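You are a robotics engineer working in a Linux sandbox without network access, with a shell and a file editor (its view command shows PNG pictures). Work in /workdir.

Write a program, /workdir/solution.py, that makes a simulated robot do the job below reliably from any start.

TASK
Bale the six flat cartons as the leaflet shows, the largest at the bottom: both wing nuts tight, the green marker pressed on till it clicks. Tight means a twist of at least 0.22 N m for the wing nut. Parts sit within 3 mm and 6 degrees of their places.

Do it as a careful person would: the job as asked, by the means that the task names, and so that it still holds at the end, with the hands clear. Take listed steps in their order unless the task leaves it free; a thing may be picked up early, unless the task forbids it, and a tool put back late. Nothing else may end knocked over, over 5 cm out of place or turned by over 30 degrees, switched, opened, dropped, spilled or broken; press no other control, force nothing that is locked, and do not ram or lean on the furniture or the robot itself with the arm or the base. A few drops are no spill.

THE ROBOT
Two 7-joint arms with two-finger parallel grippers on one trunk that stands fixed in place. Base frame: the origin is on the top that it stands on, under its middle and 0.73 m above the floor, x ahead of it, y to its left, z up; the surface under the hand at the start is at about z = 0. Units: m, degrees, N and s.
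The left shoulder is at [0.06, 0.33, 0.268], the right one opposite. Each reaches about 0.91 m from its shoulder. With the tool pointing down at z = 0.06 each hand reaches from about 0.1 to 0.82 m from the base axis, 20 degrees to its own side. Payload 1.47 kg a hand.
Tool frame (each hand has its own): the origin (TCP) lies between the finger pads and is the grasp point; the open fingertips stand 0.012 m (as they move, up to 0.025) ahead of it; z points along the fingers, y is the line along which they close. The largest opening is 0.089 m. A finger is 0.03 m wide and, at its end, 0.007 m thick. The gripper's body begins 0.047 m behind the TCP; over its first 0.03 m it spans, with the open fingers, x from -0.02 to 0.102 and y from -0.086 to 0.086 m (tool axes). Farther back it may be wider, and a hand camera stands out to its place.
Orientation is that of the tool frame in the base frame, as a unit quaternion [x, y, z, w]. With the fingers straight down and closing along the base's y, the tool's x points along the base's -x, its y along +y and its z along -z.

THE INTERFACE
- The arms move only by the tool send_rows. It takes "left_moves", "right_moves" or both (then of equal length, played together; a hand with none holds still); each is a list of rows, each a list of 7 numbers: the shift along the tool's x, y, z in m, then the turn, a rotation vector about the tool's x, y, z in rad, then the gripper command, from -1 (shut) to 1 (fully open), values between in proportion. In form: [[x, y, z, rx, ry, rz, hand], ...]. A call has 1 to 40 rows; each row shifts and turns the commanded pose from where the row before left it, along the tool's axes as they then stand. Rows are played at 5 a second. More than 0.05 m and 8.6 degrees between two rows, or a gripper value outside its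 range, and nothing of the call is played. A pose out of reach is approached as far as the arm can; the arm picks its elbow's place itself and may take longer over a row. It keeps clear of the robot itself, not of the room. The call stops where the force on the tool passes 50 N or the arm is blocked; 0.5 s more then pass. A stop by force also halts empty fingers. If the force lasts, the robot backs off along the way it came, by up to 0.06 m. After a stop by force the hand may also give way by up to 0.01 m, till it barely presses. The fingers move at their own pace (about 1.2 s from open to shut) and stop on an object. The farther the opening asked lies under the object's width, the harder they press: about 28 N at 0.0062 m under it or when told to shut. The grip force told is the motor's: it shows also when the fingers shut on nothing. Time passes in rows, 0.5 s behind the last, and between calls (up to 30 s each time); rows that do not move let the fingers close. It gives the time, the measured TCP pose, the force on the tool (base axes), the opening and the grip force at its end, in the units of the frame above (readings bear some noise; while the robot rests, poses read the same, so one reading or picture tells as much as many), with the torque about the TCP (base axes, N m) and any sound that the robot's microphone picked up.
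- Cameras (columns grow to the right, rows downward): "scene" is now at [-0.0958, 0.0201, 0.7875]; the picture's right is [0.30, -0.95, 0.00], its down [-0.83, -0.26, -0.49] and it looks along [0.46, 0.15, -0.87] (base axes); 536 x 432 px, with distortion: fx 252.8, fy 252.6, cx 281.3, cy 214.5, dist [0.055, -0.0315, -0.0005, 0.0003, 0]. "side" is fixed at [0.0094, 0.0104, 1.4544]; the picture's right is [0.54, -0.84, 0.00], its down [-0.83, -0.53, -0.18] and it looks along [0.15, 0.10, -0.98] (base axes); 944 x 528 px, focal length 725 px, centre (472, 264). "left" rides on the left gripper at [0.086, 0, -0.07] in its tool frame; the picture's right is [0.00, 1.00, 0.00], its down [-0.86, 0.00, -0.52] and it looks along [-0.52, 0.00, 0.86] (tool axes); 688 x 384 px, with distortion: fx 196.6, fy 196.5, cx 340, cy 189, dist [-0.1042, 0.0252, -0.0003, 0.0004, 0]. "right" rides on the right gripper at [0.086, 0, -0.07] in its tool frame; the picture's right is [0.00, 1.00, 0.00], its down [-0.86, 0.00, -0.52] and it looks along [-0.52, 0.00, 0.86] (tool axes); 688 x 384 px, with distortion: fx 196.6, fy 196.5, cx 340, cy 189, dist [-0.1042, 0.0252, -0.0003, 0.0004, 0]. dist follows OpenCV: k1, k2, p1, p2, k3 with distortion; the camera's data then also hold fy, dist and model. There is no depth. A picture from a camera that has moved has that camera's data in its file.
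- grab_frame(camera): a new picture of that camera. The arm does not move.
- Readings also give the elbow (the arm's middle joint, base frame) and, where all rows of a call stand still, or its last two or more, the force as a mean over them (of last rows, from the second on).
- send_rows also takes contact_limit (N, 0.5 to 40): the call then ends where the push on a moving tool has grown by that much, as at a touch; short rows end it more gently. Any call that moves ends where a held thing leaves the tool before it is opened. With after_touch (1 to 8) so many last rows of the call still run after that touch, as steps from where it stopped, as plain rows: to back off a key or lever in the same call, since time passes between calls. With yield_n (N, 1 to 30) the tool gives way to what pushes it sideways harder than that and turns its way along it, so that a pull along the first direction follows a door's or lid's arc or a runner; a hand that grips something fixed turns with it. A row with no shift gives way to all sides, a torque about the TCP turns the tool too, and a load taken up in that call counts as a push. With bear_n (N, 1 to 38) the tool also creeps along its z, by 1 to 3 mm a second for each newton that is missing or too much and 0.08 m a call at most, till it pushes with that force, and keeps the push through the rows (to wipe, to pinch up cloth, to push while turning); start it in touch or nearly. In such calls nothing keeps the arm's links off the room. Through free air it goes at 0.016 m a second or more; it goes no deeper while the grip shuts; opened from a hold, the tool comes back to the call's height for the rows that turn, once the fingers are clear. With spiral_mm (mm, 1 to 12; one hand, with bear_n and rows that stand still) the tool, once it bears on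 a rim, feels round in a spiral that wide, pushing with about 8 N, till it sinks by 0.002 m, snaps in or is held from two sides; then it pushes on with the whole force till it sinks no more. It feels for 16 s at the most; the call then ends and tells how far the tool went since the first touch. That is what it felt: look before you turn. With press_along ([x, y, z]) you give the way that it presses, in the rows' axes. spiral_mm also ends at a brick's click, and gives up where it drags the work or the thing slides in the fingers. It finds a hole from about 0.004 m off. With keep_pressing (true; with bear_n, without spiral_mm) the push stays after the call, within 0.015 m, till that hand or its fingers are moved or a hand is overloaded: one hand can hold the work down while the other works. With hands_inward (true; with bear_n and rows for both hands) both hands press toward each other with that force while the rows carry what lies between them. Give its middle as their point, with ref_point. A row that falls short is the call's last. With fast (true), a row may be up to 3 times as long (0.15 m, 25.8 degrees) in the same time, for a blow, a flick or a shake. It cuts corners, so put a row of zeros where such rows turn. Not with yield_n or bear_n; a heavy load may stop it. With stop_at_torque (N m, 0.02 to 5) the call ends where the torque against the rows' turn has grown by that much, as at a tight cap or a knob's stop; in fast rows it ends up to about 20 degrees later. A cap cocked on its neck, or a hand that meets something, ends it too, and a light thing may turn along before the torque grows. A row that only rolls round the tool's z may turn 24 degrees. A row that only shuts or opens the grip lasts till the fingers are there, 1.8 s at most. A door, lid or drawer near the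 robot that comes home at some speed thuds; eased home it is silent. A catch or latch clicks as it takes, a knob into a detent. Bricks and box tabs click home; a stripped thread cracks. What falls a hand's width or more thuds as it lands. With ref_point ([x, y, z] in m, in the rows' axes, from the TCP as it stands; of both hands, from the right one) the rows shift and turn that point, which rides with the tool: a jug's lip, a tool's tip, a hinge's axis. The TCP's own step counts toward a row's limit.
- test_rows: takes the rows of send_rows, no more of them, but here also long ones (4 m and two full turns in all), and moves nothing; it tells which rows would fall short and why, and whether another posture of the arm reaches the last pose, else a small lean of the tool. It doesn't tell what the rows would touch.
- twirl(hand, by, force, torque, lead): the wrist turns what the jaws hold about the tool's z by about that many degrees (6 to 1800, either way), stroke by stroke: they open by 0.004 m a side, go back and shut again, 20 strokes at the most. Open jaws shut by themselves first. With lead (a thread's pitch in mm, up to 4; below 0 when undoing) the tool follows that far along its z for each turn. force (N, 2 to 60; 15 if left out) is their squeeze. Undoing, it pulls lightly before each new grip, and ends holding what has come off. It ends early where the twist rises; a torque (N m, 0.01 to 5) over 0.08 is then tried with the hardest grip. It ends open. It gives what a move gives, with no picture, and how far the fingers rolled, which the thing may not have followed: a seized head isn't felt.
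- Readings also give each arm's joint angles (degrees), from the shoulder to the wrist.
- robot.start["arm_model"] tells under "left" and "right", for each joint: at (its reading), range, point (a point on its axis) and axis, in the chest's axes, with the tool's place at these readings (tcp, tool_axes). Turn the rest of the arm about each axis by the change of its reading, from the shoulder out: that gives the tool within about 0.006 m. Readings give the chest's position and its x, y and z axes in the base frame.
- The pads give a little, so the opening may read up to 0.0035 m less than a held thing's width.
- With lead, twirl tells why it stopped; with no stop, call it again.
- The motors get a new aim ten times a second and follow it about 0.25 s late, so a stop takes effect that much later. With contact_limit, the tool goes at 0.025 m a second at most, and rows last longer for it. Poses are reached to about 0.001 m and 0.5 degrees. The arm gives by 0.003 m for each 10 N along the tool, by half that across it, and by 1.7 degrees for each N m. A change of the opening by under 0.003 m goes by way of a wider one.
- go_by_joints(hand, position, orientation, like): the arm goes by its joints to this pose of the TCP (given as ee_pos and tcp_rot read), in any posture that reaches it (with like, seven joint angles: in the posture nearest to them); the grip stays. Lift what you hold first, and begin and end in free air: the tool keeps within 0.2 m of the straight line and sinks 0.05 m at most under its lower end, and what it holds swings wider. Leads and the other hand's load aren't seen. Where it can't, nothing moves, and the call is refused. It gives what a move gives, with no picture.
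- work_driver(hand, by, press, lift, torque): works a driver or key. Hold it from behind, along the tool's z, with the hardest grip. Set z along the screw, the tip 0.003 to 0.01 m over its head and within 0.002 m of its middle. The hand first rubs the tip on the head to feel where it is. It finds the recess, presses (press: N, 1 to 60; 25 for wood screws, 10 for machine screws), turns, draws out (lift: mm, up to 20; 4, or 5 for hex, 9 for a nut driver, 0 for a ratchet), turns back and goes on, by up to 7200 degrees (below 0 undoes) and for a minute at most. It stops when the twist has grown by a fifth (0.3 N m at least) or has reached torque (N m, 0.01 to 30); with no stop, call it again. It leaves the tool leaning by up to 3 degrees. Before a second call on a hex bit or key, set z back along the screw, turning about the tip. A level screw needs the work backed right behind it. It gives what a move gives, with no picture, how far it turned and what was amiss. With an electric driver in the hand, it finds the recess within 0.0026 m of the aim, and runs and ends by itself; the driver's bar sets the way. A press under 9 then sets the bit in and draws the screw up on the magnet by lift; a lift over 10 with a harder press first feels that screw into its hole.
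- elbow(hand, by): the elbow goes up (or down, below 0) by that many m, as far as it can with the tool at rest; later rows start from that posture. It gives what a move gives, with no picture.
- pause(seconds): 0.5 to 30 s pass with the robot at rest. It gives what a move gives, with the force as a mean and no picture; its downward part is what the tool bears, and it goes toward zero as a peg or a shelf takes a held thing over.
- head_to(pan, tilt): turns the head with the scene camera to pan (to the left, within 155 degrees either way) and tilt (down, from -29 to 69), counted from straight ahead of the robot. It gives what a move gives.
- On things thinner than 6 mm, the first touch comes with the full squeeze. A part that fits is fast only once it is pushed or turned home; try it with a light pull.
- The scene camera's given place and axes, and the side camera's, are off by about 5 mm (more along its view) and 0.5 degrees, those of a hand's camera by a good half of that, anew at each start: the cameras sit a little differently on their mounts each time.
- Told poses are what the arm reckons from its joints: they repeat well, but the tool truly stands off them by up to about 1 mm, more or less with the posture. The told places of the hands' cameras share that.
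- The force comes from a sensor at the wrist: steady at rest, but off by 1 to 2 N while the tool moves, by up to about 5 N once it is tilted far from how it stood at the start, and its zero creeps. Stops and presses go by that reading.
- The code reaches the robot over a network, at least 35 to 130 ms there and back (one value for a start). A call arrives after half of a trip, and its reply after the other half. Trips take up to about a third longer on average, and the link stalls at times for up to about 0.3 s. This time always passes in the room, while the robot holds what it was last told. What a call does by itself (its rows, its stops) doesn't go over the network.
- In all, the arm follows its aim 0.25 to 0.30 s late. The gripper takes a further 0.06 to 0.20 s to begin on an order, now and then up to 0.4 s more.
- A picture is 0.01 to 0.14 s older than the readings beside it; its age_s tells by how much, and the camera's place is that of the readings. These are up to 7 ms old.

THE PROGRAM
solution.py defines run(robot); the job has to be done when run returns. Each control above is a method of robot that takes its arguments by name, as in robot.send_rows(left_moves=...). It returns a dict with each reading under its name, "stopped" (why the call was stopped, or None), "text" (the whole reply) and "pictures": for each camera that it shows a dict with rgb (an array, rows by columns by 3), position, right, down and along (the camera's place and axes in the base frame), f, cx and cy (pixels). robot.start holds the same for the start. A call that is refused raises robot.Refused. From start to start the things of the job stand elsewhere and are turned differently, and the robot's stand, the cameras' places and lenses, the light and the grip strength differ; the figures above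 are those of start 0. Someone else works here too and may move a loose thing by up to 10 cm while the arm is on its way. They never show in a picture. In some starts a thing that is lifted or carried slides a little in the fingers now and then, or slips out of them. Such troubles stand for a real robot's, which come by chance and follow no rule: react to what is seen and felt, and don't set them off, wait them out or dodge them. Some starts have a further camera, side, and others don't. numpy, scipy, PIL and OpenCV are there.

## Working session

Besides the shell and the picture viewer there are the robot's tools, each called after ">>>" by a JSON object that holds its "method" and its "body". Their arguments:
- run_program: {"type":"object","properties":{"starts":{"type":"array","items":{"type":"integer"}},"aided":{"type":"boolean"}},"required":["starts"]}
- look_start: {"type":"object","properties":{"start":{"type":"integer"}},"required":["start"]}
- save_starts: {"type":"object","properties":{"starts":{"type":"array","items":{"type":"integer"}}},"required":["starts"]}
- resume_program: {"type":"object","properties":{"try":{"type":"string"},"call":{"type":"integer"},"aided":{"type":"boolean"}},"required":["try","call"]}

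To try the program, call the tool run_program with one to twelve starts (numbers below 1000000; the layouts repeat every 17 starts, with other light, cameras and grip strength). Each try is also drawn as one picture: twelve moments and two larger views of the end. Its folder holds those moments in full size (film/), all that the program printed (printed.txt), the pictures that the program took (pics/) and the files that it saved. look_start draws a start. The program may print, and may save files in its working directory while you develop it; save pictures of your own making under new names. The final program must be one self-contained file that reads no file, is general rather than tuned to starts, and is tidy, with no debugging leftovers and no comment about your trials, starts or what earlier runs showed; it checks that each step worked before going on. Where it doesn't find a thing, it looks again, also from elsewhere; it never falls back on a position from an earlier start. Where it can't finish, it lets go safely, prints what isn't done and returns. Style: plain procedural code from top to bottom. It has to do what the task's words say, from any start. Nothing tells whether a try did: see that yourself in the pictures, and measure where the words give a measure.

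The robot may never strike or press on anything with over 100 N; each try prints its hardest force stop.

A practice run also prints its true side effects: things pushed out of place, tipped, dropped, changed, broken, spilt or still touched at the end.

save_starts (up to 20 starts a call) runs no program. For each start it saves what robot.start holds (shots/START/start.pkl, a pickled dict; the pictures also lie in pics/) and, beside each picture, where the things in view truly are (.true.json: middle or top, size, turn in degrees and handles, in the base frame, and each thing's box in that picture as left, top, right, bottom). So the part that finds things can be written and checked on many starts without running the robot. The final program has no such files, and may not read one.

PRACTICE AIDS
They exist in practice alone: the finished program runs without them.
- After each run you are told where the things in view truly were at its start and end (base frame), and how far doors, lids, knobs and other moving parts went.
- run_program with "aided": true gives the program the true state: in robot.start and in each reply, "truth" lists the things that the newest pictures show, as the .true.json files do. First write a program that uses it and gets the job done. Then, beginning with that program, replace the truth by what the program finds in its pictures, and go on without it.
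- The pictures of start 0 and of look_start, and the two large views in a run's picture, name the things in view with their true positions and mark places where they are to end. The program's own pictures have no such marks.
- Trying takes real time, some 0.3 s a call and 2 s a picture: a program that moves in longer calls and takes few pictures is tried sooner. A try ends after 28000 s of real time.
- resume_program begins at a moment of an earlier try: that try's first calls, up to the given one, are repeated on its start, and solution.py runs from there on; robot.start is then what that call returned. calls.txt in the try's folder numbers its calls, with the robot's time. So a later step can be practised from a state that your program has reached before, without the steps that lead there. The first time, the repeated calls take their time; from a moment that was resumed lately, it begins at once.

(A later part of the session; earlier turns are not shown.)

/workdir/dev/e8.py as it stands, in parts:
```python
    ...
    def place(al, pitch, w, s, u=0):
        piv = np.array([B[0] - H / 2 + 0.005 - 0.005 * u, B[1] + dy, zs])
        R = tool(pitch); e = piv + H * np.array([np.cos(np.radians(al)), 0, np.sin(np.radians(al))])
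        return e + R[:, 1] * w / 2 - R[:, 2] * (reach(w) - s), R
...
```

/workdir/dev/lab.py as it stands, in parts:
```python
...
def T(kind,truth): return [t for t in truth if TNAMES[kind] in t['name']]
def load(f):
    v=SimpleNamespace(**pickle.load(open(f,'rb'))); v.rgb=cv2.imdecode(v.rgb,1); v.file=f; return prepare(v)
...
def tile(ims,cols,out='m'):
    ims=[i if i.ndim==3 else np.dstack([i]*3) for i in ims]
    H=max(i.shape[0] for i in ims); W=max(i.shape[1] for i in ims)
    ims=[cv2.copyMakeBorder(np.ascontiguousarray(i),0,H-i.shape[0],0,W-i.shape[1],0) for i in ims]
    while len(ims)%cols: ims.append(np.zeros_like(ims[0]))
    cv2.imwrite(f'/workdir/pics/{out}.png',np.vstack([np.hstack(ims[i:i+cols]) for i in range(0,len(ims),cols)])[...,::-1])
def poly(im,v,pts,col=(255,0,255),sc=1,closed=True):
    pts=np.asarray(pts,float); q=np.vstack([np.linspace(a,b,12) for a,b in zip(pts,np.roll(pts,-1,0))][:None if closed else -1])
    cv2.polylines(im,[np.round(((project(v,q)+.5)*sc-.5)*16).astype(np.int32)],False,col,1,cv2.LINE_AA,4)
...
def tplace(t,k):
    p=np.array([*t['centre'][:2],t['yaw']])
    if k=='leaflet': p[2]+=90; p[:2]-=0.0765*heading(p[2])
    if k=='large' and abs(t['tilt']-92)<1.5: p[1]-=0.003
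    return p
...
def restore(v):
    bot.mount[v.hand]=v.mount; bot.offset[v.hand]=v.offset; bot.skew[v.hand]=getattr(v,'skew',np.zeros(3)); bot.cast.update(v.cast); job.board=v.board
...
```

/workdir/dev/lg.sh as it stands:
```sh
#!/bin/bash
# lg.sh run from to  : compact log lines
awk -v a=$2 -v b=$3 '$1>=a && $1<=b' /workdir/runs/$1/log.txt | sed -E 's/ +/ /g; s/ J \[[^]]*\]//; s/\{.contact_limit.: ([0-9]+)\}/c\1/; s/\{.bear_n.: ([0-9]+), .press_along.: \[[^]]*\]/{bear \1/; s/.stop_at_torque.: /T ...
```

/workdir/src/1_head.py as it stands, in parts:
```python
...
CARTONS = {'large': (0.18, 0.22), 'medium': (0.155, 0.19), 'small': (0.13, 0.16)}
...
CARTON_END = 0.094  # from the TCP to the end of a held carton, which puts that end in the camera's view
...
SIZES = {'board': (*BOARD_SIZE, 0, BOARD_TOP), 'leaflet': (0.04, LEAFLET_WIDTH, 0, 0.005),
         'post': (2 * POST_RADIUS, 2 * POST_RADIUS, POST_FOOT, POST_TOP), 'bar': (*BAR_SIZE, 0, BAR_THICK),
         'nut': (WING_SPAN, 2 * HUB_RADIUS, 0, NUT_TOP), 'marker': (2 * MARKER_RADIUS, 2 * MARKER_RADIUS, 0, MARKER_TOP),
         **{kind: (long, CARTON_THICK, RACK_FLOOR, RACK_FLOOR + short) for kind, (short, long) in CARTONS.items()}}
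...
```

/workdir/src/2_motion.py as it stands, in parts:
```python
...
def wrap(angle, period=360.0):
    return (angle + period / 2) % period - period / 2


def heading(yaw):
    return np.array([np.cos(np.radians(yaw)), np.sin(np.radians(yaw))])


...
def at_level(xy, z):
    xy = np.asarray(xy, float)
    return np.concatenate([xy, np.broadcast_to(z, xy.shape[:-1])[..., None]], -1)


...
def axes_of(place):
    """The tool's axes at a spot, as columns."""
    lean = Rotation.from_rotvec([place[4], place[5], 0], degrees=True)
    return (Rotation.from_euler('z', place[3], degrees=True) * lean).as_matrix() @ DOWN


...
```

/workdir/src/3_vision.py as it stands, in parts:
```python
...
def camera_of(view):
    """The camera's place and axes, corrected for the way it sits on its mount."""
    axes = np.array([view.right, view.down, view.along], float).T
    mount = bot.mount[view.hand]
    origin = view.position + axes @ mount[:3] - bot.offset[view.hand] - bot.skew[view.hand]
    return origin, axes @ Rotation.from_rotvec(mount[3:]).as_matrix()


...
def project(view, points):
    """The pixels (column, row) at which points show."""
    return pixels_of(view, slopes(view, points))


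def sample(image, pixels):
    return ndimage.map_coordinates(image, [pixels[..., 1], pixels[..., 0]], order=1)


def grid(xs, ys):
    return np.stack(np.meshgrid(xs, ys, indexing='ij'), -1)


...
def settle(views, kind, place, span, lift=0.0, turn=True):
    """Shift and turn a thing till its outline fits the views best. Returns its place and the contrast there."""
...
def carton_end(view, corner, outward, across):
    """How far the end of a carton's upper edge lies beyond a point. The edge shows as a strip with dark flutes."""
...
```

```bash
cd /workdir && grep -n "> set_bar" runs/043_start48/log.txt | head -2; N=$(grep "> set_bar" runs/043_start48/log.txt | head -1 | awk '{print $1}'); bash dev/lg.sh 043_start48 $N $((N+90)) 210
```

```text
595: 434   828.2    > set_bar 
 434 828.2 look 58 square_carton_small
 434 828.2 > off_centre small 0.05450000000000001
 434 828.2 truth ([0.314, 0.101, 0.058], -89.0, 0) [-1. 1.]
 434 828.2 < off_centre [-0.0009 0.0008 0.0003]
 434 828.2 > set_bar 
 434 828.2 > take bar
 435 828.2 . l 1 [0.2754, 0.0998, 0.2103] a [180, 0, 0] w 0.0408 F [-1.1, 0.1, -0.5] Mz 0.01 
 437 830.0 . l 27 [0.3103, -0.081, 0.0978] a [2, 0, 0] w 0.0408 F [-1.3, 0.0, 0.4] Mz 0.01 
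 437 836.2 chose left [ 0.3098 -0.0813 0.028 1.7 0. 0. ] 0.041 room 0.0020 strain 0.72
 439 837.4 look 59 take_bar
 439 837.4 > locate bar [ 0.3298 -0.0807 1.7 ]
 439 837.4 truth ([0.33, -0.081, 0.014], 2.0, 0) score 0.40 err [-0.2 0.3 -0.3]
 439 837.4 < locate [ 0.3298 -0.0807 1.7 ]
 440 837.4 . l 1 [0.31, -0.0813, 0.0726] a [2, 0, 0] w 0.0408 F [-1.1, -0.4, 0.0] Mz 0.02 
 441 838.8 . l 12 c5 [0.3099, -0.0819, 0.0591] a [2, 0, 0] w 0.0408 F [-1.1, -1.7, 0.3] Mz 0.01 row 6 (left hand): TOUCH by as much as w 
 442 840.7 . l 1 [0.3089, -0.0809, 0.0591] a [2, 0, 0] w 0.0408 F [-1.2, -0.6, 0.7] Mz 0.02 
 443 841.5 . l 1 [0.3093, -0.0802, 0.0973] a [2, 0, 0] w 0.0408 F [-1.4, -0.1, -0.6] Mz 0.0 
 445 842.4 . l 4 [0.3097, -0.0818, 0.0989] a [2, 0, 0] w 0.0408 F [-0.6, -0.5, -0.4] Mz 0.01 
 445 844.0 chose left [ 0.3098 -0.0813 0.028 1.7 0. 0. ] 0.041 room 0.0020 strain 0.72
 447 845.1 look 60 take_bar
 447 845.1 > locate bar [ 0.3298 -0.0807 1.7 ]
 447 845.1 truth ([0.33, -0.081, 0.014], 2.0, 0) score 0.40 err [-0.2 0.5 -0.2]
 447 845.1 < locate [ 0.3298 -0.0805 1.8 ]
 448 845.1 . l 1 [0.31, -0.0815, 0.0742] a [2, 0, 0] w 0.0408 F [-1.5, -0.1, -0.2] Mz 0.01 
 449 846.6 . l 12 c5 [0.3093, -0.0818, 0.0586] a [2, 0, 0] w 0.0408 F [-2.4, -2.0, 0.6] Mz 0.1 row 6 (left hand): TOUCH by as much as w 
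 450 848.5 . l 1 [0.3095, -0.0817, 0.0589] a [2, 0, 0] w 0.0408 F [-2.4, -1.1, 0.2] Mz 0.08 
 451 849.4 . l 1 [0.31, -0.0812, 0.0979] a [2, 0, 0] w 0.0408 F [-0.7, -0.7, -0.5] Mz 0.01 
 453 850.3 . l 4 [0.31, -0.0816, 0.0985] a [2, 0, 0] w 0.0408 F [-1.0, -0.4, -0.5] Mz 0.01 
 453 851.9 chose left [ 0.3098 -0.0811 0.028 1.8 0. 0. ] 0.041 room 0.0018 strain 0.72
 455 853.0 look 61 take_bar
 455 853.0 > locate bar [ 0.3298 -0.0805 1.8 ]
 455 853.0 truth ([0.33, -0.081, 0.014], 2.0, 0) score 0.40 err [ 0. 0.5 -0.2]
 455 853.0 < locate [ 0.33 -0.0805 1.8 ]
 456 853.0 . l 1 [0.3103, -0.0814, 0.0734] a [2, 0, 0] w 0.0408 F [-0.8, -0.4, -0.3] Mz 0.02 
 457 854.5 . l 12 c5 [0.31, -0.0814, 0.0594] a [2, 0, 0] w 0.0408 F [-1.2, -1.0, 0.2] Mz 0.02 row 6 (left hand): TOUCH by as much as w 
 458 856.3 . l 1 [0.31, -0.0814, 0.0596] a [2, 0, 0] w 0.0408 F [-1.3, -1.0, 0.4] Mz 0.02 
 459 857.2 . l 1 [0.3104, -0.0802, 0.0983] a [2, 0, 0] w 0.0408 F [-0.5, -0.7, -0.5] Mz 0.01 
 461 858.0 . l 4 [0.31, -0.0805, 0.0985] a [2, 0, 0] w 0.0408 F [-0.7, -0.4, -0.5] Mz 0.01 
 461 859.6 chose left [ 0.31 -0.0811 0.028 1.8 0. 0. ] 0.041 room 0.0018 strain 0.72
 463 860.8 look 62 take_bar
 463 860.8 > locate bar [ 0.33 -0.0805 1.8 ]
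 463 860.8 truth ([0.33, -0.081, 0.014], 2.0, 0) score 0.40 err [ 0. 0.5 -0.2]
 463 860.8 < locate [ 0.33 -0.0805 1.8 ]
 464 860.8 . l 1 [0.3106, -0.0809, 0.0727] a [2, 0, 0] w 0.0408 F [-0.6, -0.6, -0.3] Mz 0.01 
 465 862.3 . l 12 c5 [0.3102, -0.0822, 0.0595] a [2, 0, 0] w 0.0408 F [-3.0, -1.3, 1.7] Mz 0.14 row 6 (left hand): TOUCH by as much as w 
 466 864.1 . l 1 [0.3095, -0.0814, 0.0601] a [2, 0, 0] w 0.0408 F [-1.2, -0.7, 1.4] Mz 0.02 
 467 865.0 . l 1 [0.3096, -0.0815, 0.0984] a [2, 0, 0] w 0.0408 F [-1.2, -0.5, 0.0] Mz 0.01 
 469 865.9 . l 4 [0.3101, -0.0813, 0.0982] a [2, 0, 0] w 0.0408 F [-1.0, -0.3, -0.2] Mz 0.01 
 469 867.5 chose left [ 0.31 -0.0811 0.028 1.8 0. 0. ] 0.041 room 0.0018 strain 0.72
 471 868.6 look 63 take_bar
 471 868.6 > locate bar [ 0.33 -0.0805 1.8 ]
 471 868.6 truth ([0.33, -0.081, 0.014], 2.0, 0) score 0.40 err [-0.3 0.8 -0.1]
 471 868.6 < locate [ 0.3297 -0.0802 1.9 ]
 472 868.6 . l 1 [0.3099, -0.08, 0.0737] a [2, 0, 0] w 0.0408 F [-1.1, -0.2, -0.3] Mz 0.01 
 473 870.1 . l 12 c5 [0.3099, -0.0808, 0.0601] a [2, 0, 0] w 0.0408 F [-1.4, -1.1, 0.0] Mz 0.04 row 6 (left hand): TOUCH by as much as w 
 474 872.0 . l 1 [0.31, -0.0808, 0.0603] a [2, 0, 0] w 0.0408 F [-1.5, -0.7, -0.1] Mz 0.04 
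 475 872.9 . l 1 [0.3099, -0.0802, 0.0982] a [2, 0, 0] w 0.0408 F [-0.9, -0.4, -0.2] Mz 0.01 
 477 874.0 . l 4 [0.3099, -0.0803, 0.0981] a [2, 0, 0] w 0.0408 F [-1.1, -0.5, -0.5] Mz 0.01 
 477 875.6 chose left [ 0.3098 -0.0809 0.028 1.9 0. 0. ] 0.041 room 0.0015 strain 0.72
 479 876.7 look 64 take_bar
 479 876.7 > locate bar [ 0.3297 -0.0802 1.9 ]
 479 876.7 truth ([0.33, -0.081, 0.014], 2.0, 0) score 0.40 err [-0.5 0.5 -0.1]
 479 876.7 < locate [ 0.3295 -0.0805 1.9 ]
 480 876.7 . l 1 [0.309, -0.0815, 0.073] a [2, 0, 0] w 0.0408 F [-1.2, -0.6, -0.1] Mz 0.02 
 481 878.2 . l 12 c5 [0.3093, -0.0813, 0.0592] a [2, 0, 0] w 0.0408 F [-1.3, -0.3, 0.2] Mz 0.03 row 6 (left hand): TOUCH by as much as w 
 482 880.0 . l 1 [0.3094, -0.0814, 0.0594] a [2, 0, 0] w 0.0408 F [-1.2, -0.6, -0.4] Mz 0.02 
 483 880.9 . l 1 [0.3098, -0.0811, 0.0979] a [2, 0, 0] w 0.0408 F [-1.1, -0.2, -0.6] Mz 0.02 
 483 881.7 ! take Trouble('the press bar could not be picked up')
 483 881.7 ! set_bar Trouble('the press bar could not be picked up')
 483 881.7 > free_hands 
 484 881.7 . l 1 [0.3094, -0.081, 0.0979] a [2, 0, 0] w 0.0507 F [-1.2, -0.5, -0.3] Mz 0.02 
 485 883.0 . l 2 [0.3095, -0.0801, 0.16] a [2, 0, 0] w 0.0507 F [-0.8, -0.4, -0.3] Mz 0.01 
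 485 884.0 > rescue bar [ 0.3295 -0.0805 0.01 ] [0.3153 0.0996 0.0614] True
 485 884.0 > track_down bar [ 0.3295 -0.0805 0.01 ]
 485 884.0 > close_views bar [ 0.3295 -0.0805 0.01 ]
 487 884.0 . l 4 [0.33, -0.0809, 0.1909] a [13, 0, 0] w 0.0888 F [-1.0, -0.5, -0.4] Mz 0.01 
 487 886.2 chose left [ 0.3295 -0.0805 0.19 13.2856 0. 0. ] 0.0888 room 0.1777 strain 0.66
 489 887.3 look 65 close_views_bar
 491 887.3 . l 16 [0.33, -0.0811, 0.1905] a [123, 0, 0] w 0.0888 F [-1.1, -0.5, -0.2] Mz 0.0 
 491 891.5 chose left [ 0.3295 -0.0805 0.19 123.2856 0. 0. ] 0.0888 room 0.1960 strain 0.49
 493 892.6 look 66 close_views_bar
 495 892.6 . l 16 [0.3296, -0.0814, 0.19] a [-127, 0, 0] w 0.0888 F [-1.2, -0.4, -0.5] Mz 0.01 
 495 896.7 chose left [ 0.3295 -0.0805 0.19 233.2856 0. 0. ] 0.0888 room 0.1972 strain 0.66
 497 897.8 look 67 close_views_bar
 497 897.8 pose_of bar near [ 0.33 -0.08 0.01] -> [ 0.3309 -0.0809 0.0078] tilt 2 axis 97 xyaw -178 share 0.47 truth ([0.33, -0.081, 0.014], 2.0, 0) [ 0.9 0.1 -6.2] 0.8s
 497 897.8 > stand_up bar [ 0.3309 -0.0809 0.0078]
 498 897.8 . l 1 [0.3297, -0.0813, 0.19] a [-127, 0, 0] w 0.0465 F [-1.0, -0.4, -0.3] Mz 0.01 
 500 900.8 . l 10 [0.2961, -0.0806, 0.0915] a [-178, 2, 30] w 0.0465 F [-0.9, -0.2, 0.0] Mz 0.02 
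 500 903.6 chose left [ 0.2966 -0.0808 0.0314 -177.5193 2.6068 29.9804] 0.046 room 0.0002 strain 0.73
 501 903.6 . l 1 [0.2966, -0.0807, 0.0671] a [-177, 3, 30] w 0.0465 F [-1.2, -0.6, -0.1] Mz 0.03 
 502 904.4 . l 9 c4 [0.2968, -0.0811, 0.0366] a [-177, 2, 30] w 0.0465 F [-1.5, -0.2, 0.5] Mz 0.0 row 9 (left hand): TOUCH by as much as w 
 502 907.0 ! stand_up Trouble('the fingers do not get down beside the press bar')
 502 907.0 > free_hands 
 503 907.0 . l 1 [0.2961, -0.0803, 0.0367] a [-177, 2, 30] w 0.0564 F [-1.2, -0.4, -0.2] Mz 0.02 
 504 908.3 . l 4 [0.2958, -0.079, 0.1603] a [-177, 3, 30] w 0.0564 F [-0.8, -0.1, -0.3] Mz 0.0 
 504 909.8 > track_down bar [ 0.3309 -0.0809 0.0078]
 504 909.8 > close_views bar [ 0.3309 -0.0809 0.0078]
 506 909.8 . l 24 [0.3307, -0.0826, 0.1879] a [13, 0, 0] w 0.0888 F [-0.8, -0.3, -0.4] Mz 0.01 
 506 916.0 chose left [ 0.3309 -0.0809 0.1878 13.3963 0. 0. ] 0.0888 room 0.1792 strain 0.66
 508 917.1 look 68 close_views_bar
 510 917.1 . l 16 [0.3311, -0.0815, 0.1881] a [123, 0, 0] w 0.0888 F [-0.7, -0.3, 0.1] Mz 0.01 
 510 921.2 chose left [ 0.3309 -0.0809 0.1878 123.3963 0. 0. ] 0.0888 room 0.1941 strain 0.49
 512 922.3 look 69 close_views_bar
 514 922.3 . l 16 [0.3311, -0.0814, 0.1886] a [-127, 0, 0] w 0.0888 F [-1.2, -0.3, -0.1] Mz 0.0 
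 514 926.4 chose left [ 0.3309 -0.0809 0.1878 233.3963 0. 0. ] 0.0888 room 0.1953 strain 0.66
 516 927.5 look 70 close_views_bar
 516 927.5 pose_of bar near [ 0.331 -0.081 0.008] -> [ 0.3301 -0.0811 0.0086] tilt 7 axis 94 xyaw -178 share 0.47 truth ([0.33, -0.081, 0.014], 2.0, 0) [ 0.1 -0.1 -5.4] 0.8s
 516 927.5 > push_clear bar [ 0.3301 -0.0811 0.0086]
 517 927.5 . l 1 [0.3311, -0.0814, 0.1885] a [-127, 0, 0] w 0.0 F [-0.9, -0.3, -0.2] Mz 0.01 
 519 933.4 . l 21 [0.4748, -0.081, 0.0681] a [90, 0, 0] w 0.0 F [-0.8, -0.2, 0.0] Mz 0.01 
 519 938.3 chose left [ 0.4319 -0.0811 0.0283 90. 0. 0. ] 0 room 0.0040 strain 0.50
 520 938.3 . l 10 c3 [0.4748, -0.0814, 0.0324] a [90, 0, 0] w 0.0 F [-1.1, -0.3, 0.4] Mz 0.0 row 10 (left hand): TOUCH by as much as 
 520 941.2 ! push_clear Trouble('the fingers do not get down beside the press bar')
 520 941.2 > free_hands 
 521 941.2 . l 1 [0.4761, -0.0806, 0.0339] a [90, 0, 0] w 0.0096 F [0.6, 0.4, 2.1] Mz 0.0 
 522 942.4 . l 4 [0.4744, -0.0811, 0.1605] a [90, 0, 0] w 0.0099 F [-1.4, -0.4, -1.0] Mz 0.0 
 522 943.9 > track_down bar [ 0.3301 -0.0811 0.0086]
 522 943.9 > close_views bar [ 0.3301 -0.0811 0.0086]
 524 943.9 . l 12 [0.3294, -0.0807, 0.1884] a [13, 0, 0] w 0.0888 F [-0.9, -0.4, -0.3] Mz 0.01 
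 524 948.2 chose left [ 0.3301 -0.0811 0.1886 13.3092 0. 0. ] 0.0888 room 0.1785 strain 0.66
```

```bash
cd /workdir && bash dev/lg.sh 043_start48 524 740 190 | grep -E "pose_of|> stand_up|> push_clear|TOUCH|! |< push|< stand| c[0-9] " | sed -E 's/near \[[^]]*\] //; s/row [0-9]+ \(left hand\): //' | cut -c1-150
```

```text
 534 959.8 pose_of bar -> [ 0.3237 -0.0804 0.0082] tilt 7 axis -100 xyaw -178 share 0.47 truth ([0.325, -0.081, 0.014], 2.0, 0) [-1.3 0.6 -5.8] 0.8s
 554 1001.5 pose_of bar -> [ 0.3247 -0.0781 0.0159] tilt 11 axis -101 xyaw -178 share 0.26 truth ([0.325, -0.081, 0.014], 2.0, 0) [-0.3 2.9 1.9] 0.8s
 554 1001.5 pose_of bar -> [ 0.3267 -0.0767 0.0175] tilt 9 axis -75 xyaw 1 share 0.27 truth ([0.325, -0.081, 0.014], 2.0, 0) [1.7 4.3 3.5] 0.8s
 554 1001.5 pose_of bar -> [ 0.3288 -0.074 0.0248] tilt 15 axis -80 xyaw 0 share 0.30 truth ([0.325, -0.081, 0.014], 2.0, 0) [ 3.8 7. 10.8] 0.8s
 554 1001.5 pose_of bar -> [ 0.3316 -0.0713 0.0278] tilt 14 axis -65 xyaw 178 share 0.31 truth ([0.325, -0.081, 0.014], 2.0, 0) [ 6.6 9.7 13.8] 0.8s
 554 1001.5 pose_of bar -> [ 0.333 -0.0729 0.0261] tilt 51 axis 81 xyaw 178 share 0.33 truth ([0.325, -0.081, 0.014], 2.0, 0) [ 8. 8.1 12.1] 0.8s
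 554 1001.5 pose_of bar -> [0.6801 0.7999 0.1049] tilt 76 axis -118 xyaw 49 share 0.00 truth ([0.325, -0.081, 0.014], 2.0, 0) [355.1 880.9 90.9] 0.7s
 566 1022.6 pose_of bar -> [ 0.3245 -0.0806 0.0092] tilt 10 axis 97 xyaw 2 share 0.46 truth ([0.325, -0.081, 0.014], 2.0, 0) [-0.5 0.4 -4.8] 0.8s
 566 1022.6 > push_clear bar [ 0.3245 -0.0806 0.0092]
 570 1033.1 . l 10 c3 [0.1797, -0.0806, 0.0324] a [90, 0, 0] w 0.0 F [-1.0, 0.0, 0.4] Mz 0.02 TOUCH by as much as 
 570 1035.9 ! push_clear Trouble('the fingers do not get down beside the press bar')
 584 1054.6 pose_of bar -> [ 0.3267 -0.0809 0.0087] tilt 5 axis -104 xyaw -178 share 0.47 truth ([0.327, -0.081, 0.014], 2.0, 0) [-0.3 0.1 -5.3] 0.8s
 602 1090.9 pose_of bar -> [ 0.3329 -0.0717 0.0279] tilt 18 axis -65 xyaw -1 share 0.33 truth ([0.327, -0.081, 0.014], 2.0, 0) [ 5.9 9.3 13.9] 0.9s
 602 1090.9 pose_of bar -> [ 0.3311 -0.0767 0.019 ] tilt 12 axis -72 xyaw -179 share 0.29 truth ([0.327, -0.081, 0.014], 2.0, 0) [4.1 4.3 5. ] 0.9s
 602 1090.9 pose_of bar -> [ 0.3307 -0.0731 0.0271] tilt 53 axis 81 xyaw 178 share 0.34 truth ([0.327, -0.081, 0.014], 2.0, 0) [ 3.7 7.9 13.1] 0.9s
 602 1090.9 pose_of bar -> [ 0.3287 -0.0771 0.0181] tilt 12 axis -84 xyaw 1 share 0.28 truth ([0.327, -0.081, 0.014], 2.0, 0) [1.7 3.9 4.1] 0.9s
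 602 1090.9 pose_of bar -> [ 0.3247 -0.0764 0.0191] tilt 55 axis 98 xyaw -176 share 0.31 truth ([0.327, -0.081, 0.014], 2.0, 0) [-2.3 4.6 5.1] 0.9s
 602 1090.9 pose_of bar -> [0.6776 0.798 0.1508] tilt 54 axis -157 xyaw 61 share 0.00 truth ([0.327, -0.081, 0.014], 2.0, 0) [350.6 879. 136.8] 0.7s
 614 1112.1 pose_of bar -> [ 0.3268 -0.0813 0.009 ] tilt 5 axis 101 xyaw 2 share 0.47 truth ([0.327, -0.081, 0.014], 2.0, 0) [-0.2 -0.3 -5. ] 0.8s
 614 1112.1 > push_clear bar [ 0.3268 -0.0813 0.009 ]
 618 1123.1 . l 11 c3 [0.4721, -0.0808, 0.0325] a [90, 0, 0] w 0.0 F [-0.7, -0.4, 0.3] Mz 0.0 TOUCH by as much as 
 618 1126.1 ! push_clear Trouble('the fingers do not get down beside the press bar')
 632 1144.8 pose_of bar -> [ 0.323 -0.0806 0.0087] tilt 3 axis 90 xyaw 2 share 0.46 truth ([0.322, -0.081, 0.014], 2.0, 0) [ 1. 0.4 -5.3] 0.9s
 632 1144.8 > stand_up bar [ 0.323 -0.0806 0.0087]
 637 1151.3 . l 9 c4 [0.2884, -0.0799, 0.0373] a [-177, 3, 30] w 0.0459 F [-1.3, -0.4, 0.3] Mz 0.02 TOUCH by as much as w 
 637 1154.0 ! stand_up Trouble('the fingers do not get down beside the press bar')
 651 1174.2 pose_of bar -> [ 0.3221 -0.0805 0.0095] tilt 11 axis 94 xyaw 2 share 0.47 truth ([0.322, -0.081, 0.014], 2.0, 0) [ 0.1 0.5 -4.5] 0.9s
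 651 1174.2 > push_clear bar [ 0.3221 -0.0805 0.0095]
 655 1184.8 . l 10 c3 [0.1779, -0.0804, 0.0325] a [90, 0, 0] w 0.0 F [-0.8, -0.7, 0.0] Mz 0.0 TOUCH by as much as 
 655 1187.6 ! push_clear Trouble('the fingers do not get down beside the press bar')
 669 1206.5 pose_of bar -> [ 0.3249 -0.0808 0.0097] tilt 4 axis 95 xyaw 2 share 0.47 truth ([0.325, -0.081, 0.014], 2.0, 0) [-0.1 0.2 -4.3] 0.9s
 669 1206.5 > stand_up bar [ 0.3249 -0.0808 0.0097]
 674 1217.5 . l 9 c4 [0.2906, -0.0806, 0.0373] a [3, -4, -30] w 0.0465 F [-1.1, -0.8, 0.5] Mz 0.03 TOUCH by as much as w 
 674 1220.2 ! stand_up Trouble('the fingers do not get down beside the press bar')
 688 1236.9 pose_of bar -> [ 0.324 -0.0807 0.0082] tilt 4 axis 106 xyaw -178 share 0.47 truth ([0.325, -0.081, 0.014], 2.0, 0) [-1. 0.3 -5.8] 0.9s
 688 1236.9 > push_clear bar [ 0.324 -0.0807 0.0082]
 692 1248.2 . l 10 c3 [0.1794, -0.0802, 0.0326] a [90, 0, 0] w 0.0 F [-1.3, -0.5, 0.6] Mz 0.0 TOUCH by as much as 
 692 1251.0 ! push_clear Trouble('the fingers do not get down beside the press bar')
 706 1270.1 pose_of bar -> [ 0.3258 -0.0809 0.0094] tilt 5 axis 100 xyaw -178 share 0.47 truth ([0.327, -0.081, 0.014], 2.0, 0) [-1.2 0.1 -4.6] 0.9s
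 706 1270.1 > push_clear bar [ 0.3258 -0.0809 0.0094]
 710 1280.9 . l 10 c3 [0.4704, -0.081, 0.0325] a [90, 0, 0] w 0.0 F [-0.9, -0.7, 1.0] Mz 0.01 TOUCH by as much as 
 710 1283.5 ! push_clear Trouble('the fingers do not get down beside the press bar')
 724 1302.5 pose_of bar -> [ 0.3203 -0.0807 0.009 ] tilt 6 axis 96 xyaw 2 share 0.46 truth ([0.321, -0.081, 0.014], 2.0, 0) [-0.7 0.3 -5. ] 0.8s
 724 1302.5 > push_clear bar [ 0.3203 -0.0807 0.009 ]
 728 1313.2 . l 11 c3 [0.175, -0.0805, 0.0362] a [90, 0, 0] w 0.0 F [-1.1, -0.4, 0.0] Mz -0.01 
 729 1316.1 . l 11 c6 [0.2184, -0.0803, 0.0365] a [90, 0, 0] w 0.0 F [-1.4, -0.1, 0.0] Mz 0.01 
 730 1320.3 < push_clear [ 0.3634 -0.0805 0.0085]
 730 1320.3 ! rescue Trouble('the press bar could not be stood up again')
 730 1320.3 ! bale Trouble('the press bar could not be stood up again')
```

```bash
cd /workdir && cat dev/lab.py; grep -E "< land|> take_anew|< slid_aside|aside |< off_centre|TEST|SHORT|! " runs/043_start50/log.txt | sed -E 's/ +/ /g' | cut -c1-120 | grep -v "> slid" | awk '$1>280 && $1<460'; ls runs/043_start50/v | grep slid
```

```text
import pickle,glob,sys,os,time,json
exec(''.join(open(f).read() for f in sorted(glob.glob('/workdir/src/*.py'))))
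np.set_printoptions(precision=3,suppress=True,linewidth=200)
for h in HANDS: bot.mount[h]=np.zeros(6); bot.offset[h]=np.zeros(3); bot.skew[h]=np.zeros(3)
TNAMES = {'post': 'guide post', 'bar': 'press bar', 'nut': 'wing nut', 'marker': 'bale marker', 'large': 'large flat', 'medium': 'medium flat', 'small': 'small flat', 'leaflet': 'leaflet'}
def T(kind,truth): return [t for t in truth if TNAMES[kind] in t['name']]
def load(f):
    v=SimpleNamespace(**pickle.load(open(f,'rb'))); v.rgb=cv2.imdecode(v.rgb,1); v.file=f; return prepare(v)
def views(run,pat): return [load(f) for f in sorted(glob.glob(f'{run}/v/*{pat}*.pkl'))]
def tile(ims,cols,out='m'):
    ims=[i if i.ndim==3 else np.dstack([i]*3) for i in ims]
    H=max(i.shape[0] for i in ims); W=max(i.shape[1] for i in ims)
    ims=[cv2.copyMakeBorder(np.ascontiguousarray(i),0,H-i.shape[0],0,W-i.shape[1],0) for i in ims]
    while len(ims)%cols: ims.append(np.zeros_like(ims[0]))
    cv2.imwrite(f'/workdir/pics/{out}.png',np.vstack([np.hstack(ims[i:i+cols]) for i in range(0,len(ims),cols)])[...,::-1])
def poly(im,v,pts,col=(255,0,255),sc=1,closed=True):
    pts=np.asarray(pts,float); q=np.vstack([np.linspace(a,b,12) for a,b in zip(pts,np.roll(pts,-1,0))][:None if closed else -1])
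    cv2.polylines(im,[np.round(((project(v,q)+.5)*sc-.5)*16).astype(np.int32)],False,col,1,cv2.LINE_AA,4)
def drawblock(im,v,b,col=(255,0,255),sc=1):
    c=b[:2]+turned(np.array([[1,1],[1,-1],[-1,-1],[-1,1]])*b[3:5]/2,b[2])
    poly(im,v,at_level(c,0),col,sc); poly(im,v,at_level(c,b[5]),col,sc)
    for p in c: poly(im,v,[[*p,0],[*p,b[5]]],col,sc)
RUNS=sorted(glob.glob('/workdir/runs/026_*'))+sorted(glob.glob('/workdir/runs/025_*'))
def alltruth(vs): return list({(t['name'],tuple(np.round(np.array(t['centre'])/0.004))):t for v in vs for t in v.truth}.values())
def boardof(tr): return np.r_[np.mean([t['centre'][:2] for t in T('post',tr)],0)+[.07,.285],0]

def tplace(t,k):
    p=np.array([*t['centre'][:2],t['yaw']])
    if k=='leaflet': p[2]+=90; p[:2]-=0.0765*heading(p[2])
    if k=='large' and abs(t['tilt']-92)<1.5: p[1]-=0.003
    return p
def setup(r,cal=True):
    for h in HANDS: bot.mount[h]=np.zeros(6); bot.offset[h]=np.zeros(3)
    vs=views(r,'survey')[:5]; rk=views(r,'rack')[:3]; tr=alltruth(vs+rk); B=boardof(tr); balance(vs); job.blocks.clear()
    job.blocks['robot']=[block(xy, 0, (0.11, 0.11), 0.3) for xy in (*SHOULDER.values(), (0, 0))]; job.blocks['wall']=[block((B[0]+.52,0),0,(0.2,3),1)]
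    fix_board(B+[0.003,-0.002,0.3]); bs={}
    if cal:
        for h in HANDS:
            cv=views(r,'calibrate_'+h); bot.offset[h]=cv[0].offset*[0,0,1]; bs[h]=(fit_mount(h,cv+[v for v in vs+rk if v.hand==h])-B,0)
        for h in HANDS: bot.offset[h][:2]=bs[h][0][:2]
    fix_board(B)
    return vs,rk,tr,B,bs

def restore(v):
    bot.mount[v.hand]=v.mount; bot.offset[v.hand]=v.offset; bot.skew[v.hand]=getattr(v,'skew',np.zeros(3)); bot.cast.update(v.cast); job.board=v.board
def crop(v,p,half=40,sc=4):
    c=project(v,np.array(p,float)).round().astype(int); im=cv2.copyMakeBorder(v.rgb,200,200,200,200,0)
    c=c.clip(-150,[830,530])+200
    return cv2.resize(im[c[1]-half:c[1]+half,c[0]-half:c[0]+half],None,fx=sc,fy=sc,interpolation=cv2.INTER_CUBIC)
def plot(curves,top,w=720,h=200):
    im=np.full((h,w,3),255,np.uint8); rng=np.random.default_rng(0); cv2.line(im,(w//2,0),(w//2,h),(0,0,0))
    for c in curves: cv2.polylines(im,[np.c_[np.linspace(0,w,len(c)),h-1-np.asarray(c)/top*h].astype(np.int32)],False,rng.integers(0,220,3).tolist())
    return im
 296 556.7 < off_centre [ 0.0003 -0.0011 0.0005]
 309 589.1 < land 2.830893132051408e-05
 311 590.2 truth ([0.3, 0.102, 0.096], -90.0, 50) aside -0.0020
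 311 590.2 EVENT slid_aside err medium -0.002 0.012
 311 590.2 < slid_aside 0.012000000000000063
 311 590.2 > take_anew left medium 0.0338 89.8554141642312
 314 601.6 < land 0.00027513242729124143
 319 605.9 truth ([0.36, 0.101, 0.112], -90.0, 90) aside -0.0021
 319 605.9 < slid_aside -0.000999999999999948
 322 617.1 < land 0.00022163122186020064
 324 618.2 truth ([0.3, 0.102, 0.096], -90.0, 50) aside -0.0022
 324 618.2 EVENT slid_aside err medium -0.0022 0.012
 324 618.2 < slid_aside 0.012000000000000063
 324 618.2 > take_anew left medium 0.0338 89.8554141642312
 327 629.6 < land -0.00012486757270877002
 332 633.9 truth ([0.36, 0.101, 0.112], -90.0, 90) aside -0.0013
 332 633.9 < slid_aside 5.2909066017292616e-17
 335 645.0 < land 0.0001203750015318752
 343 658.6 < off_centre [-0.0024 0.0009 0.0016]
 369 707.9 < off_centre [ 0.0003 -0.001 -0.0003]
 381 739.3 < land 0.0014402746753676484
 383 740.3 truth ([0.301, 0.102, 0.103], -90.0, 50) aside -0.0025
 383 740.3 EVENT slid_aside err medium -0.0025 0.012
 383 740.3 < slid_aside 0.012000000000000063
 383 740.3 > take_anew left medium 0.0407 89.8554141642312
 386 751.5 < land 0.0011751324272912533
 391 756.1 truth ([0.36, 0.101, 0.118], -90.0, 90) aside -0.0014
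 391 756.1 < slid_aside 5.2909066017292616e-17
 394 767.4 < land 0.0003230496493980467
 396 768.4 truth ([0.3, 0.101, 0.104], -90.0, 50) aside -0.0018
 396 768.4 EVENT slid_aside err medium -0.0018 0.0115
 396 768.4 < slid_aside 0.011500000000000062
 396 768.4 > take_anew left medium 0.0407 89.8554141642312
 399 779.3 < land -2.4867572708753283e-05
 404 783.4 truth ([0.36, 0.101, 0.119], -90.0, 90) aside -0.0020
 404 783.4 < slid_aside -0.0004999999999999475
 407 789.1 < land 0.02709784742184247
 407 789.1 > take_anew left medium 0.0407 89.8554141642312
 410 800.8 < land -0.000324867572708748
 415 804.9 truth ([0.36, 0.101, 0.119], -91.0, 90) aside -0.0019
 415 804.9 < slid_aside -0.0004999999999999475
 418 816.0 < land -0.00022783205063701826
 426 829.7 < off_centre [-0.0044 0.0018 0.0023]
 453 880.9 < off_centre [ 0.0006 -0.0019 -0.0008]
034_slid_aside_left.pkl
039_slid_aside_left.pkl
044_slid_aside_left.pkl
045_slid_aside_left.pkl
046_slid_aside_left.pkl
047_slid_aside_left.pkl
051_slid_aside_left.pkl
052_slid_aside_left.pkl
053_slid_aside_left.pkl
054_slid_aside_left.pkl
055_slid_aside_left.pkl
060_slid_aside_left.pkl
063_slid_aside_left.pkl
064_slid_aside_left.pkl
```

```bash
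cd /workdir && cat > dev/t19.py <<'E'
exec(open('/workdir/dev/lab.py').read())
ims=[]
for f in sys.argv[1:]:
    v=load(f); restore(v)
    outward, across, along = axes_of(v.place).T
    c=v.place[:3] + CARTON_END * outward - 0.001 * along
    im=cv2.resize(v.rgb,None,fx=3,fy=3,interpolation=cv2.INTER_CUBIC)
    for d in (0,0.012): poly(im,v,[c+d*outward+0.008*across,c+d*outward+0.012*across],sc=3,closed=False)
    p=(project(v,c)*3).astype(int); ims.append(cv2.copyMakeBorder(im,300,300,300,300,0)[p[1]+300-200:p[1]+300+200,p[0]+300-200:p[0]+300+200]); print(carton_end(v,c,outward,across))
tile(ims,3)
E
python dev/t19.py runs/043_start50/v/0{34,44,45,51,53,60}_slid*
```

```text
-0.0004999999999999475
0.012000000000000063
-0.000999999999999948
0.012000000000000063
0.011500000000000062
-0.000999999999999948
```

View /workdir/pics/m.png

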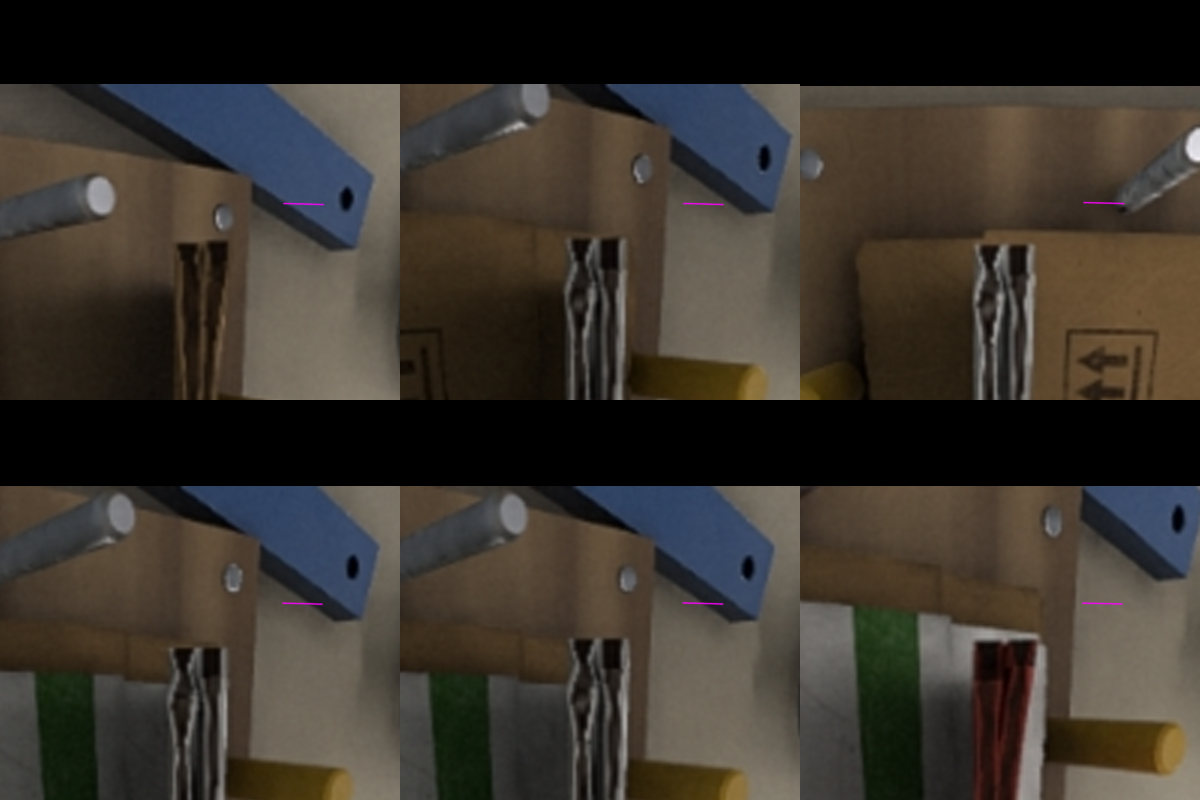

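```bash
cd /workdir; cat dev/t18.py; ls runs/04[0-3]*/v | grep -c slid; ls runs/041*/v | head -40 | tr '\n' ' '
```

```text
exec(open('/workdir/dev/lab.py').read())
def profile(view, corner, outward, across, along):
    points = corner + along[:, None, None] * outward + np.array([-9, -8, -2, -1, 0, 1, 2, 8, 9])[:, None] / 1000 * across
    px = project(view, points)
    c = np.array([sample(i, px) for i in (view.light, view.tint[..., 0], view.tint[..., 1])])
    return c, sample(view.free, px).min(1)
D=[]
for run in sorted(glob.glob('runs/029_*')+glob.glob('runs/03[0-3]*')+glob.glob('runs/04*')):
    for kind in CARTONS:
        for f in sorted(glob.glob(f'{run}/v/*take_{kind}*')+glob.glob(f'{run}/v/*air_{kind}*')+glob.glob(f'{run}/v/*stand_{kind}*')+glob.glob(f'{run}/v/*reseat*{kind}*')):
            v=load(f); restore(v); L,_,foot,top=SIZES[kind]
            ts=T(kind,v.truth)
            if not ts: continue
            A=axes_of(v.place)
            if 'take' in f:
                t=min(ts,key=lambda t:np.linalg.norm(np.array(t['centre'][:2])-v.place[:2]))
                if t['tilt']<80: continue
                p=tplace(t,kind); p=settle([v],kind,p,0.006)[0]*[0,1,1]+[p[0],0,0]; fw=p[2]+180*(abs(wrap(v.place[3]-p[2]))<90)
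                out=np.r_[heading(fw),0]; corner=at_level(p[:2],top)+out*L/2; across=np.r_[heading(fw+90),0]
            else:
                t=min(ts,key=lambda t:np.linalg.norm(np.array(t['centre'])-v.place[:3]))
                if abs(wrap(t['yaw']-v.place[3],180))>1.5 or t['tilt']<45: continue
                out,across=A[:,0],A[:,1]; corner=v.place[:3]-0.001*A[:,2]+out*(L/2+(t['centre']-v.place[:3])@out)
            along=np.arange(-0.06,0.06,0.0005)
            c,free=profile(v,corner,out,across,along)
            D.append(dict(f=f,kind=kind,c=c,free=free,beyond=(camera_of(v)[0]-corner)@out,dist=np.linalg.norm(camera_of(v)[0]-corner)))
pickle.dump(D,open('/tmp/ends.pkl','wb')); print(len(D))
41
001_take_large.pkl 002_air_large.pkl 003_stand_large.pkl 004_square_carton_large.pkl 005_take_large.pkl 006_air_large.pkl 007_stand_large.pkl 008_square_carton_large.pkl 009_take_medium.pkl 010_take_medium.pkl 011_take_medium.pkl 012_take_medium.pkl 013_take_medium.pkl 014_take_medium.pkl 015_air_medium.pkl 016_stand_medium.pkl 017_square_carton_medium.pkl 018_take_medium.pkl 019_air_medium.pkl 020_stand_medium.pkl 021_square_carton_medium.pkl 022_take_small.pkl 023_air_small.pkl 024_stand_small.pkl 025_square_carton_small.pkl 026_take_small.pkl 027_air_small.pkl 028_stand_small.pkl 029_square_carton_small.pkl 
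```

```bash
cd /workdir && cat > dev/t20.py <<'E'
exec(open('/workdir/dev/lab.py').read())
D=[]
for run in sorted(glob.glob('runs/029_*')+glob.glob('runs/03[0-3]*')+glob.glob('runs/04*')):
    for f in sorted(glob.glob(f'{run}/v/*.pkl')):
        n=f.split('/')[-1]
        if not any(k in n for k in ('take_large','take_medium','take_small','air_','stand_large','stand_medium','stand_small','slid_aside')): continue
        v=load(f); restore(v)
        kind=[k for k in CARTONS if k in n or any(s=='lay_carton:'+k for s in getattr(v,'stack',[]))][0]
        L,_,foot,top=SIZES[kind]; ts=T(kind,v.truth)
        if not ts: continue
        A=axes_of(v.place)
        if 'take' in n:
            t=min(ts,key=lambda t:np.linalg.norm(np.array(t['centre'][:2])-v.place[:2]))
            if t['tilt']<80: continue
            p=tplace(t,kind); p=settle([v],kind,p,0.006)[0]*[0,1,1]+[p[0],0,0]; fw=p[2]+180*(abs(wrap(v.place[3]-p[2]))<90)
            out=np.r_[heading(fw),0]; corner=at_level(p[:2],top)+out*L/2; across=np.r_[heading(fw+90),0]
        else:
            t=min(ts,key=lambda t:np.linalg.norm(np.array(t['centre'])-v.place[:3]))
            if abs(wrap(t['yaw']-v.place[3],180))>1.5 or t['tilt']<45: continue
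            out,across=A[:,0],A[:,1]; corner=v.place[:3]-0.001*A[:,2]+out*(L/2+(t['centre']-v.place[:3])@out)
        along=np.arange(-0.08,0.08,0.0005); side=np.arange(-10,10.1,0.5)/1000
        px=project(v,corner+grid(along,side)@[out,across])
        c=np.array([sample(i,px) for i in (v.light,v.tint[...,0],v.tint[...,1])]).astype(np.float32)
        rgb=np.dstack([sample(v.rgb[...,k],px) for k in range(3)])
        D.append(dict(f=f,kind=kind,c=c,rgb=rgb,free=sample(v.free,px),held='take' not in n,beyond=(camera_of(v)[0]-corner)@out))
pickle.dump(D,open('/tmp/ends2.pkl','wb')); print(len(D), sum(d['held'] for d in D))
H=[d for d in D if d['held']]
tile([cv2.resize(np.ascontiguousarray(d['rgb'][100:200][::-1]),None,fx=1.5,fy=1.5) for d in H],18)
E
python dev/t20.py
```

```text
142 46
```

View /workdir/pics/m.png

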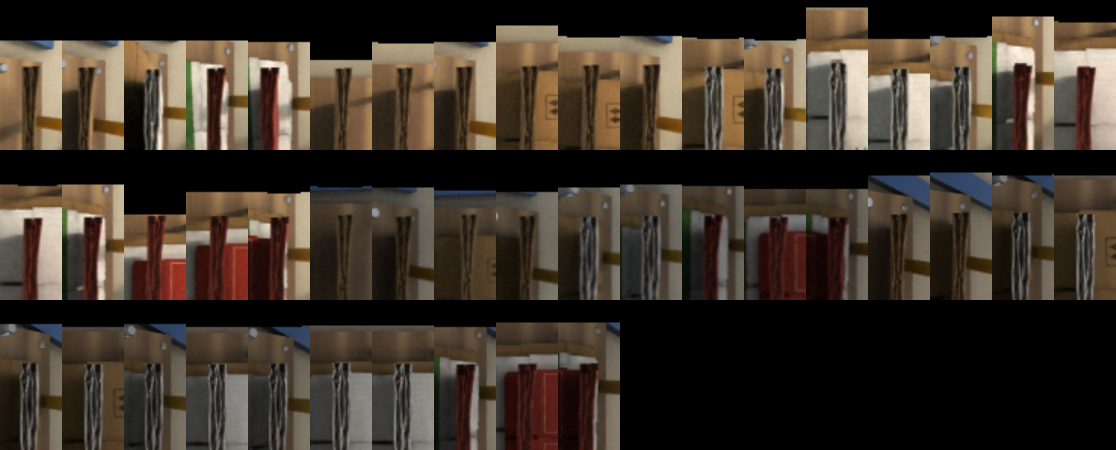

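```bash
cd /workdir && cat > dev/t21.py <<'E'
import pickle,numpy as np,itertools
from scipy import ndimage
D=pickle.load(open('/tmp/ends2.pkl','rb'))
AL=np.arange(-0.08,0.08,0.0005); SD=np.arange(-10,10.1,0.5)
def cols(ms): return [int(np.argmin(abs(SD-m))) for m in ms]
def run(d,off,var):
    k=int(round(off/0.0005)); sl=slice(40+k,280+k); along=np.arange(-0.06,0.06,0.0005)
    c=d['c'][:,sl]*np.array([.5,1,1])[:,None,None]; fr=(d['free'][sl][:,cols([-9,-8,-2,-1,0,1,2,8,9])].min(1)>0.99)
    c=c*fr[:,None]
    strip=c[...,cols([-2,-1,0,1,2])]; fl=[c[...,cols(m)].mean(-1,keepdims=True) for m in ([-9,-8],[8,9])]
    so=np.min([np.linalg.norm(strip-f,axis=0).mean(-1) for f in fl],0)
    dk=(np.minimum(*fl)-strip)[0].max(-1).clip(0)
    between=np.linalg.norm(strip-np.clip(strip,np.minimum(*fl),np.maximum(*fl)),axis=0).mean(-1)
    name,a,b,g=var
    s={'so':so,'bt':between,'dk':dk}[name]
    stops=-ndimage.gaussian_filter1d(10*dk+so,2,order=1)
    goes=np.cumsum((s-a).clip(0,g)[::-1])[::-1]/b
    return along[np.argmax(stops-goes-4*np.abs(along))]+0.003+off
for var in [('so',.1,20,9),('so',.1,20,.1),('so',.1,40,9),('bt',.05,20,9),('bt',.1,20,9),('bt',.05,10,9),('bt',.05,20,.1),('dk',.05,20,9),('dk',.05,10,9),('dk',.1,10,9),('dk',.1,5,9),('dk',.05,5,.1),('so',.1,1e9,9)]:
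    out=[]
    for held in (True,False):
        for grp in ((True,) if held else (True,False)):
            E=np.array([[run(d,o,var) for o in (-.01,-.005,0,.005,.01)] for d in D if d['held']==held and (held or (d['beyond']<0)==grp)])*1000
            out.append('n%d bad %d/%d sd %.1f mean %.1f'%(len(E),(abs(E)>3).sum(),E.size,E[abs(E)<=3].std(),E[abs(E)<=3].mean()))
    print(var,' | '.join(out))
E
python dev/t21.py
```

```text
('so', 0.1, 20, 9) n46 bad 20/230 sd 0.7 mean 0.7 | n75 bad 15/375 sd 0.8 mean 0.4 | n21 bad 87/105 sd 1.7 mean 1.5
('so', 0.1, 20, 0.1) n46 bad 20/230 sd 0.7 mean 0.6 | n75 bad 15/375 sd 0.8 mean 0.4 | n21 bad 83/105 sd 1.3 mean 1.9
('so', 0.1, 40, 9) n46 bad 20/230 sd 0.7 mean 0.6 | n75 bad 15/375 sd 0.8 mean 0.4 | n21 bad 83/105 sd 1.6 mean 1.6
('bt', 0.05, 20, 9) n46 bad 20/230 sd 0.7 mean 0.7 | n75 bad 15/375 sd 0.8 mean 0.4 | n21 bad 89/105 sd 1.1 mean 1.9
('bt', 0.1, 20, 9) n46 bad 20/230 sd 0.7 mean 0.7 | n75 bad 15/375 sd 0.8 mean 0.4 | n21 bad 87/105 sd 1.7 mean 1.5
('bt', 0.05, 10, 9) n46 bad 20/230 sd 0.7 mean 0.7 | n75 bad 15/375 sd 0.8 mean 0.4 | n21 bad 95/105 sd 0.3 mean 2.3
('bt', 0.05, 20, 0.1) n46 bad 20/230 sd 0.7 mean 0.6 | n75 bad 15/375 sd 0.8 mean 0.4 | n21 bad 84/105 sd 1.2 mean 2.0
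('dk', 0.05, 20, 9) n46 bad 20/230 sd 0.7 mean 0.7 | n75 bad 15/375 sd 0.8 mean 0.4 | n21 bad 87/105 sd 1.4 mean 1.7
('dk', 0.05, 10, 9) n46 bad 25/230 sd 0.6 mean 0.7 | n75 bad 15/375 sd 0.8 mean 0.4 | n21 bad 89/105 sd 1.5 mean 1.6
('dk', 0.1, 10, 9) n46 bad 22/230 sd 0.7 mean 0.7 | n75 bad 15/375 sd 0.8 mean 0.4 | n21 bad 89/105 sd 1.5 mean 1.6
('dk', 0.1, 5, 9) n46 bad 30/230 sd 0.6 mean 0.7 | n75 bad 15/375 sd 0.8 mean 0.4 | n21 bad 89/105 sd 1.5 mean 1.6
('dk', 0.05, 5, 0.1) n46 bad 20/230 sd 0.7 mean 0.7 | n75 bad 20/375 sd 0.8 mean 0.4 | n21 bad 89/105 sd 1.5 mean 1.7
('so', 0.1, 1000000000.0, 9) n46 bad 20/230 sd 0.7 mean 0.6 | n75 bad 15/375 sd 0.8 mean 0.3 | n21 bad 84/105 sd 1.4 mean 1.8
```

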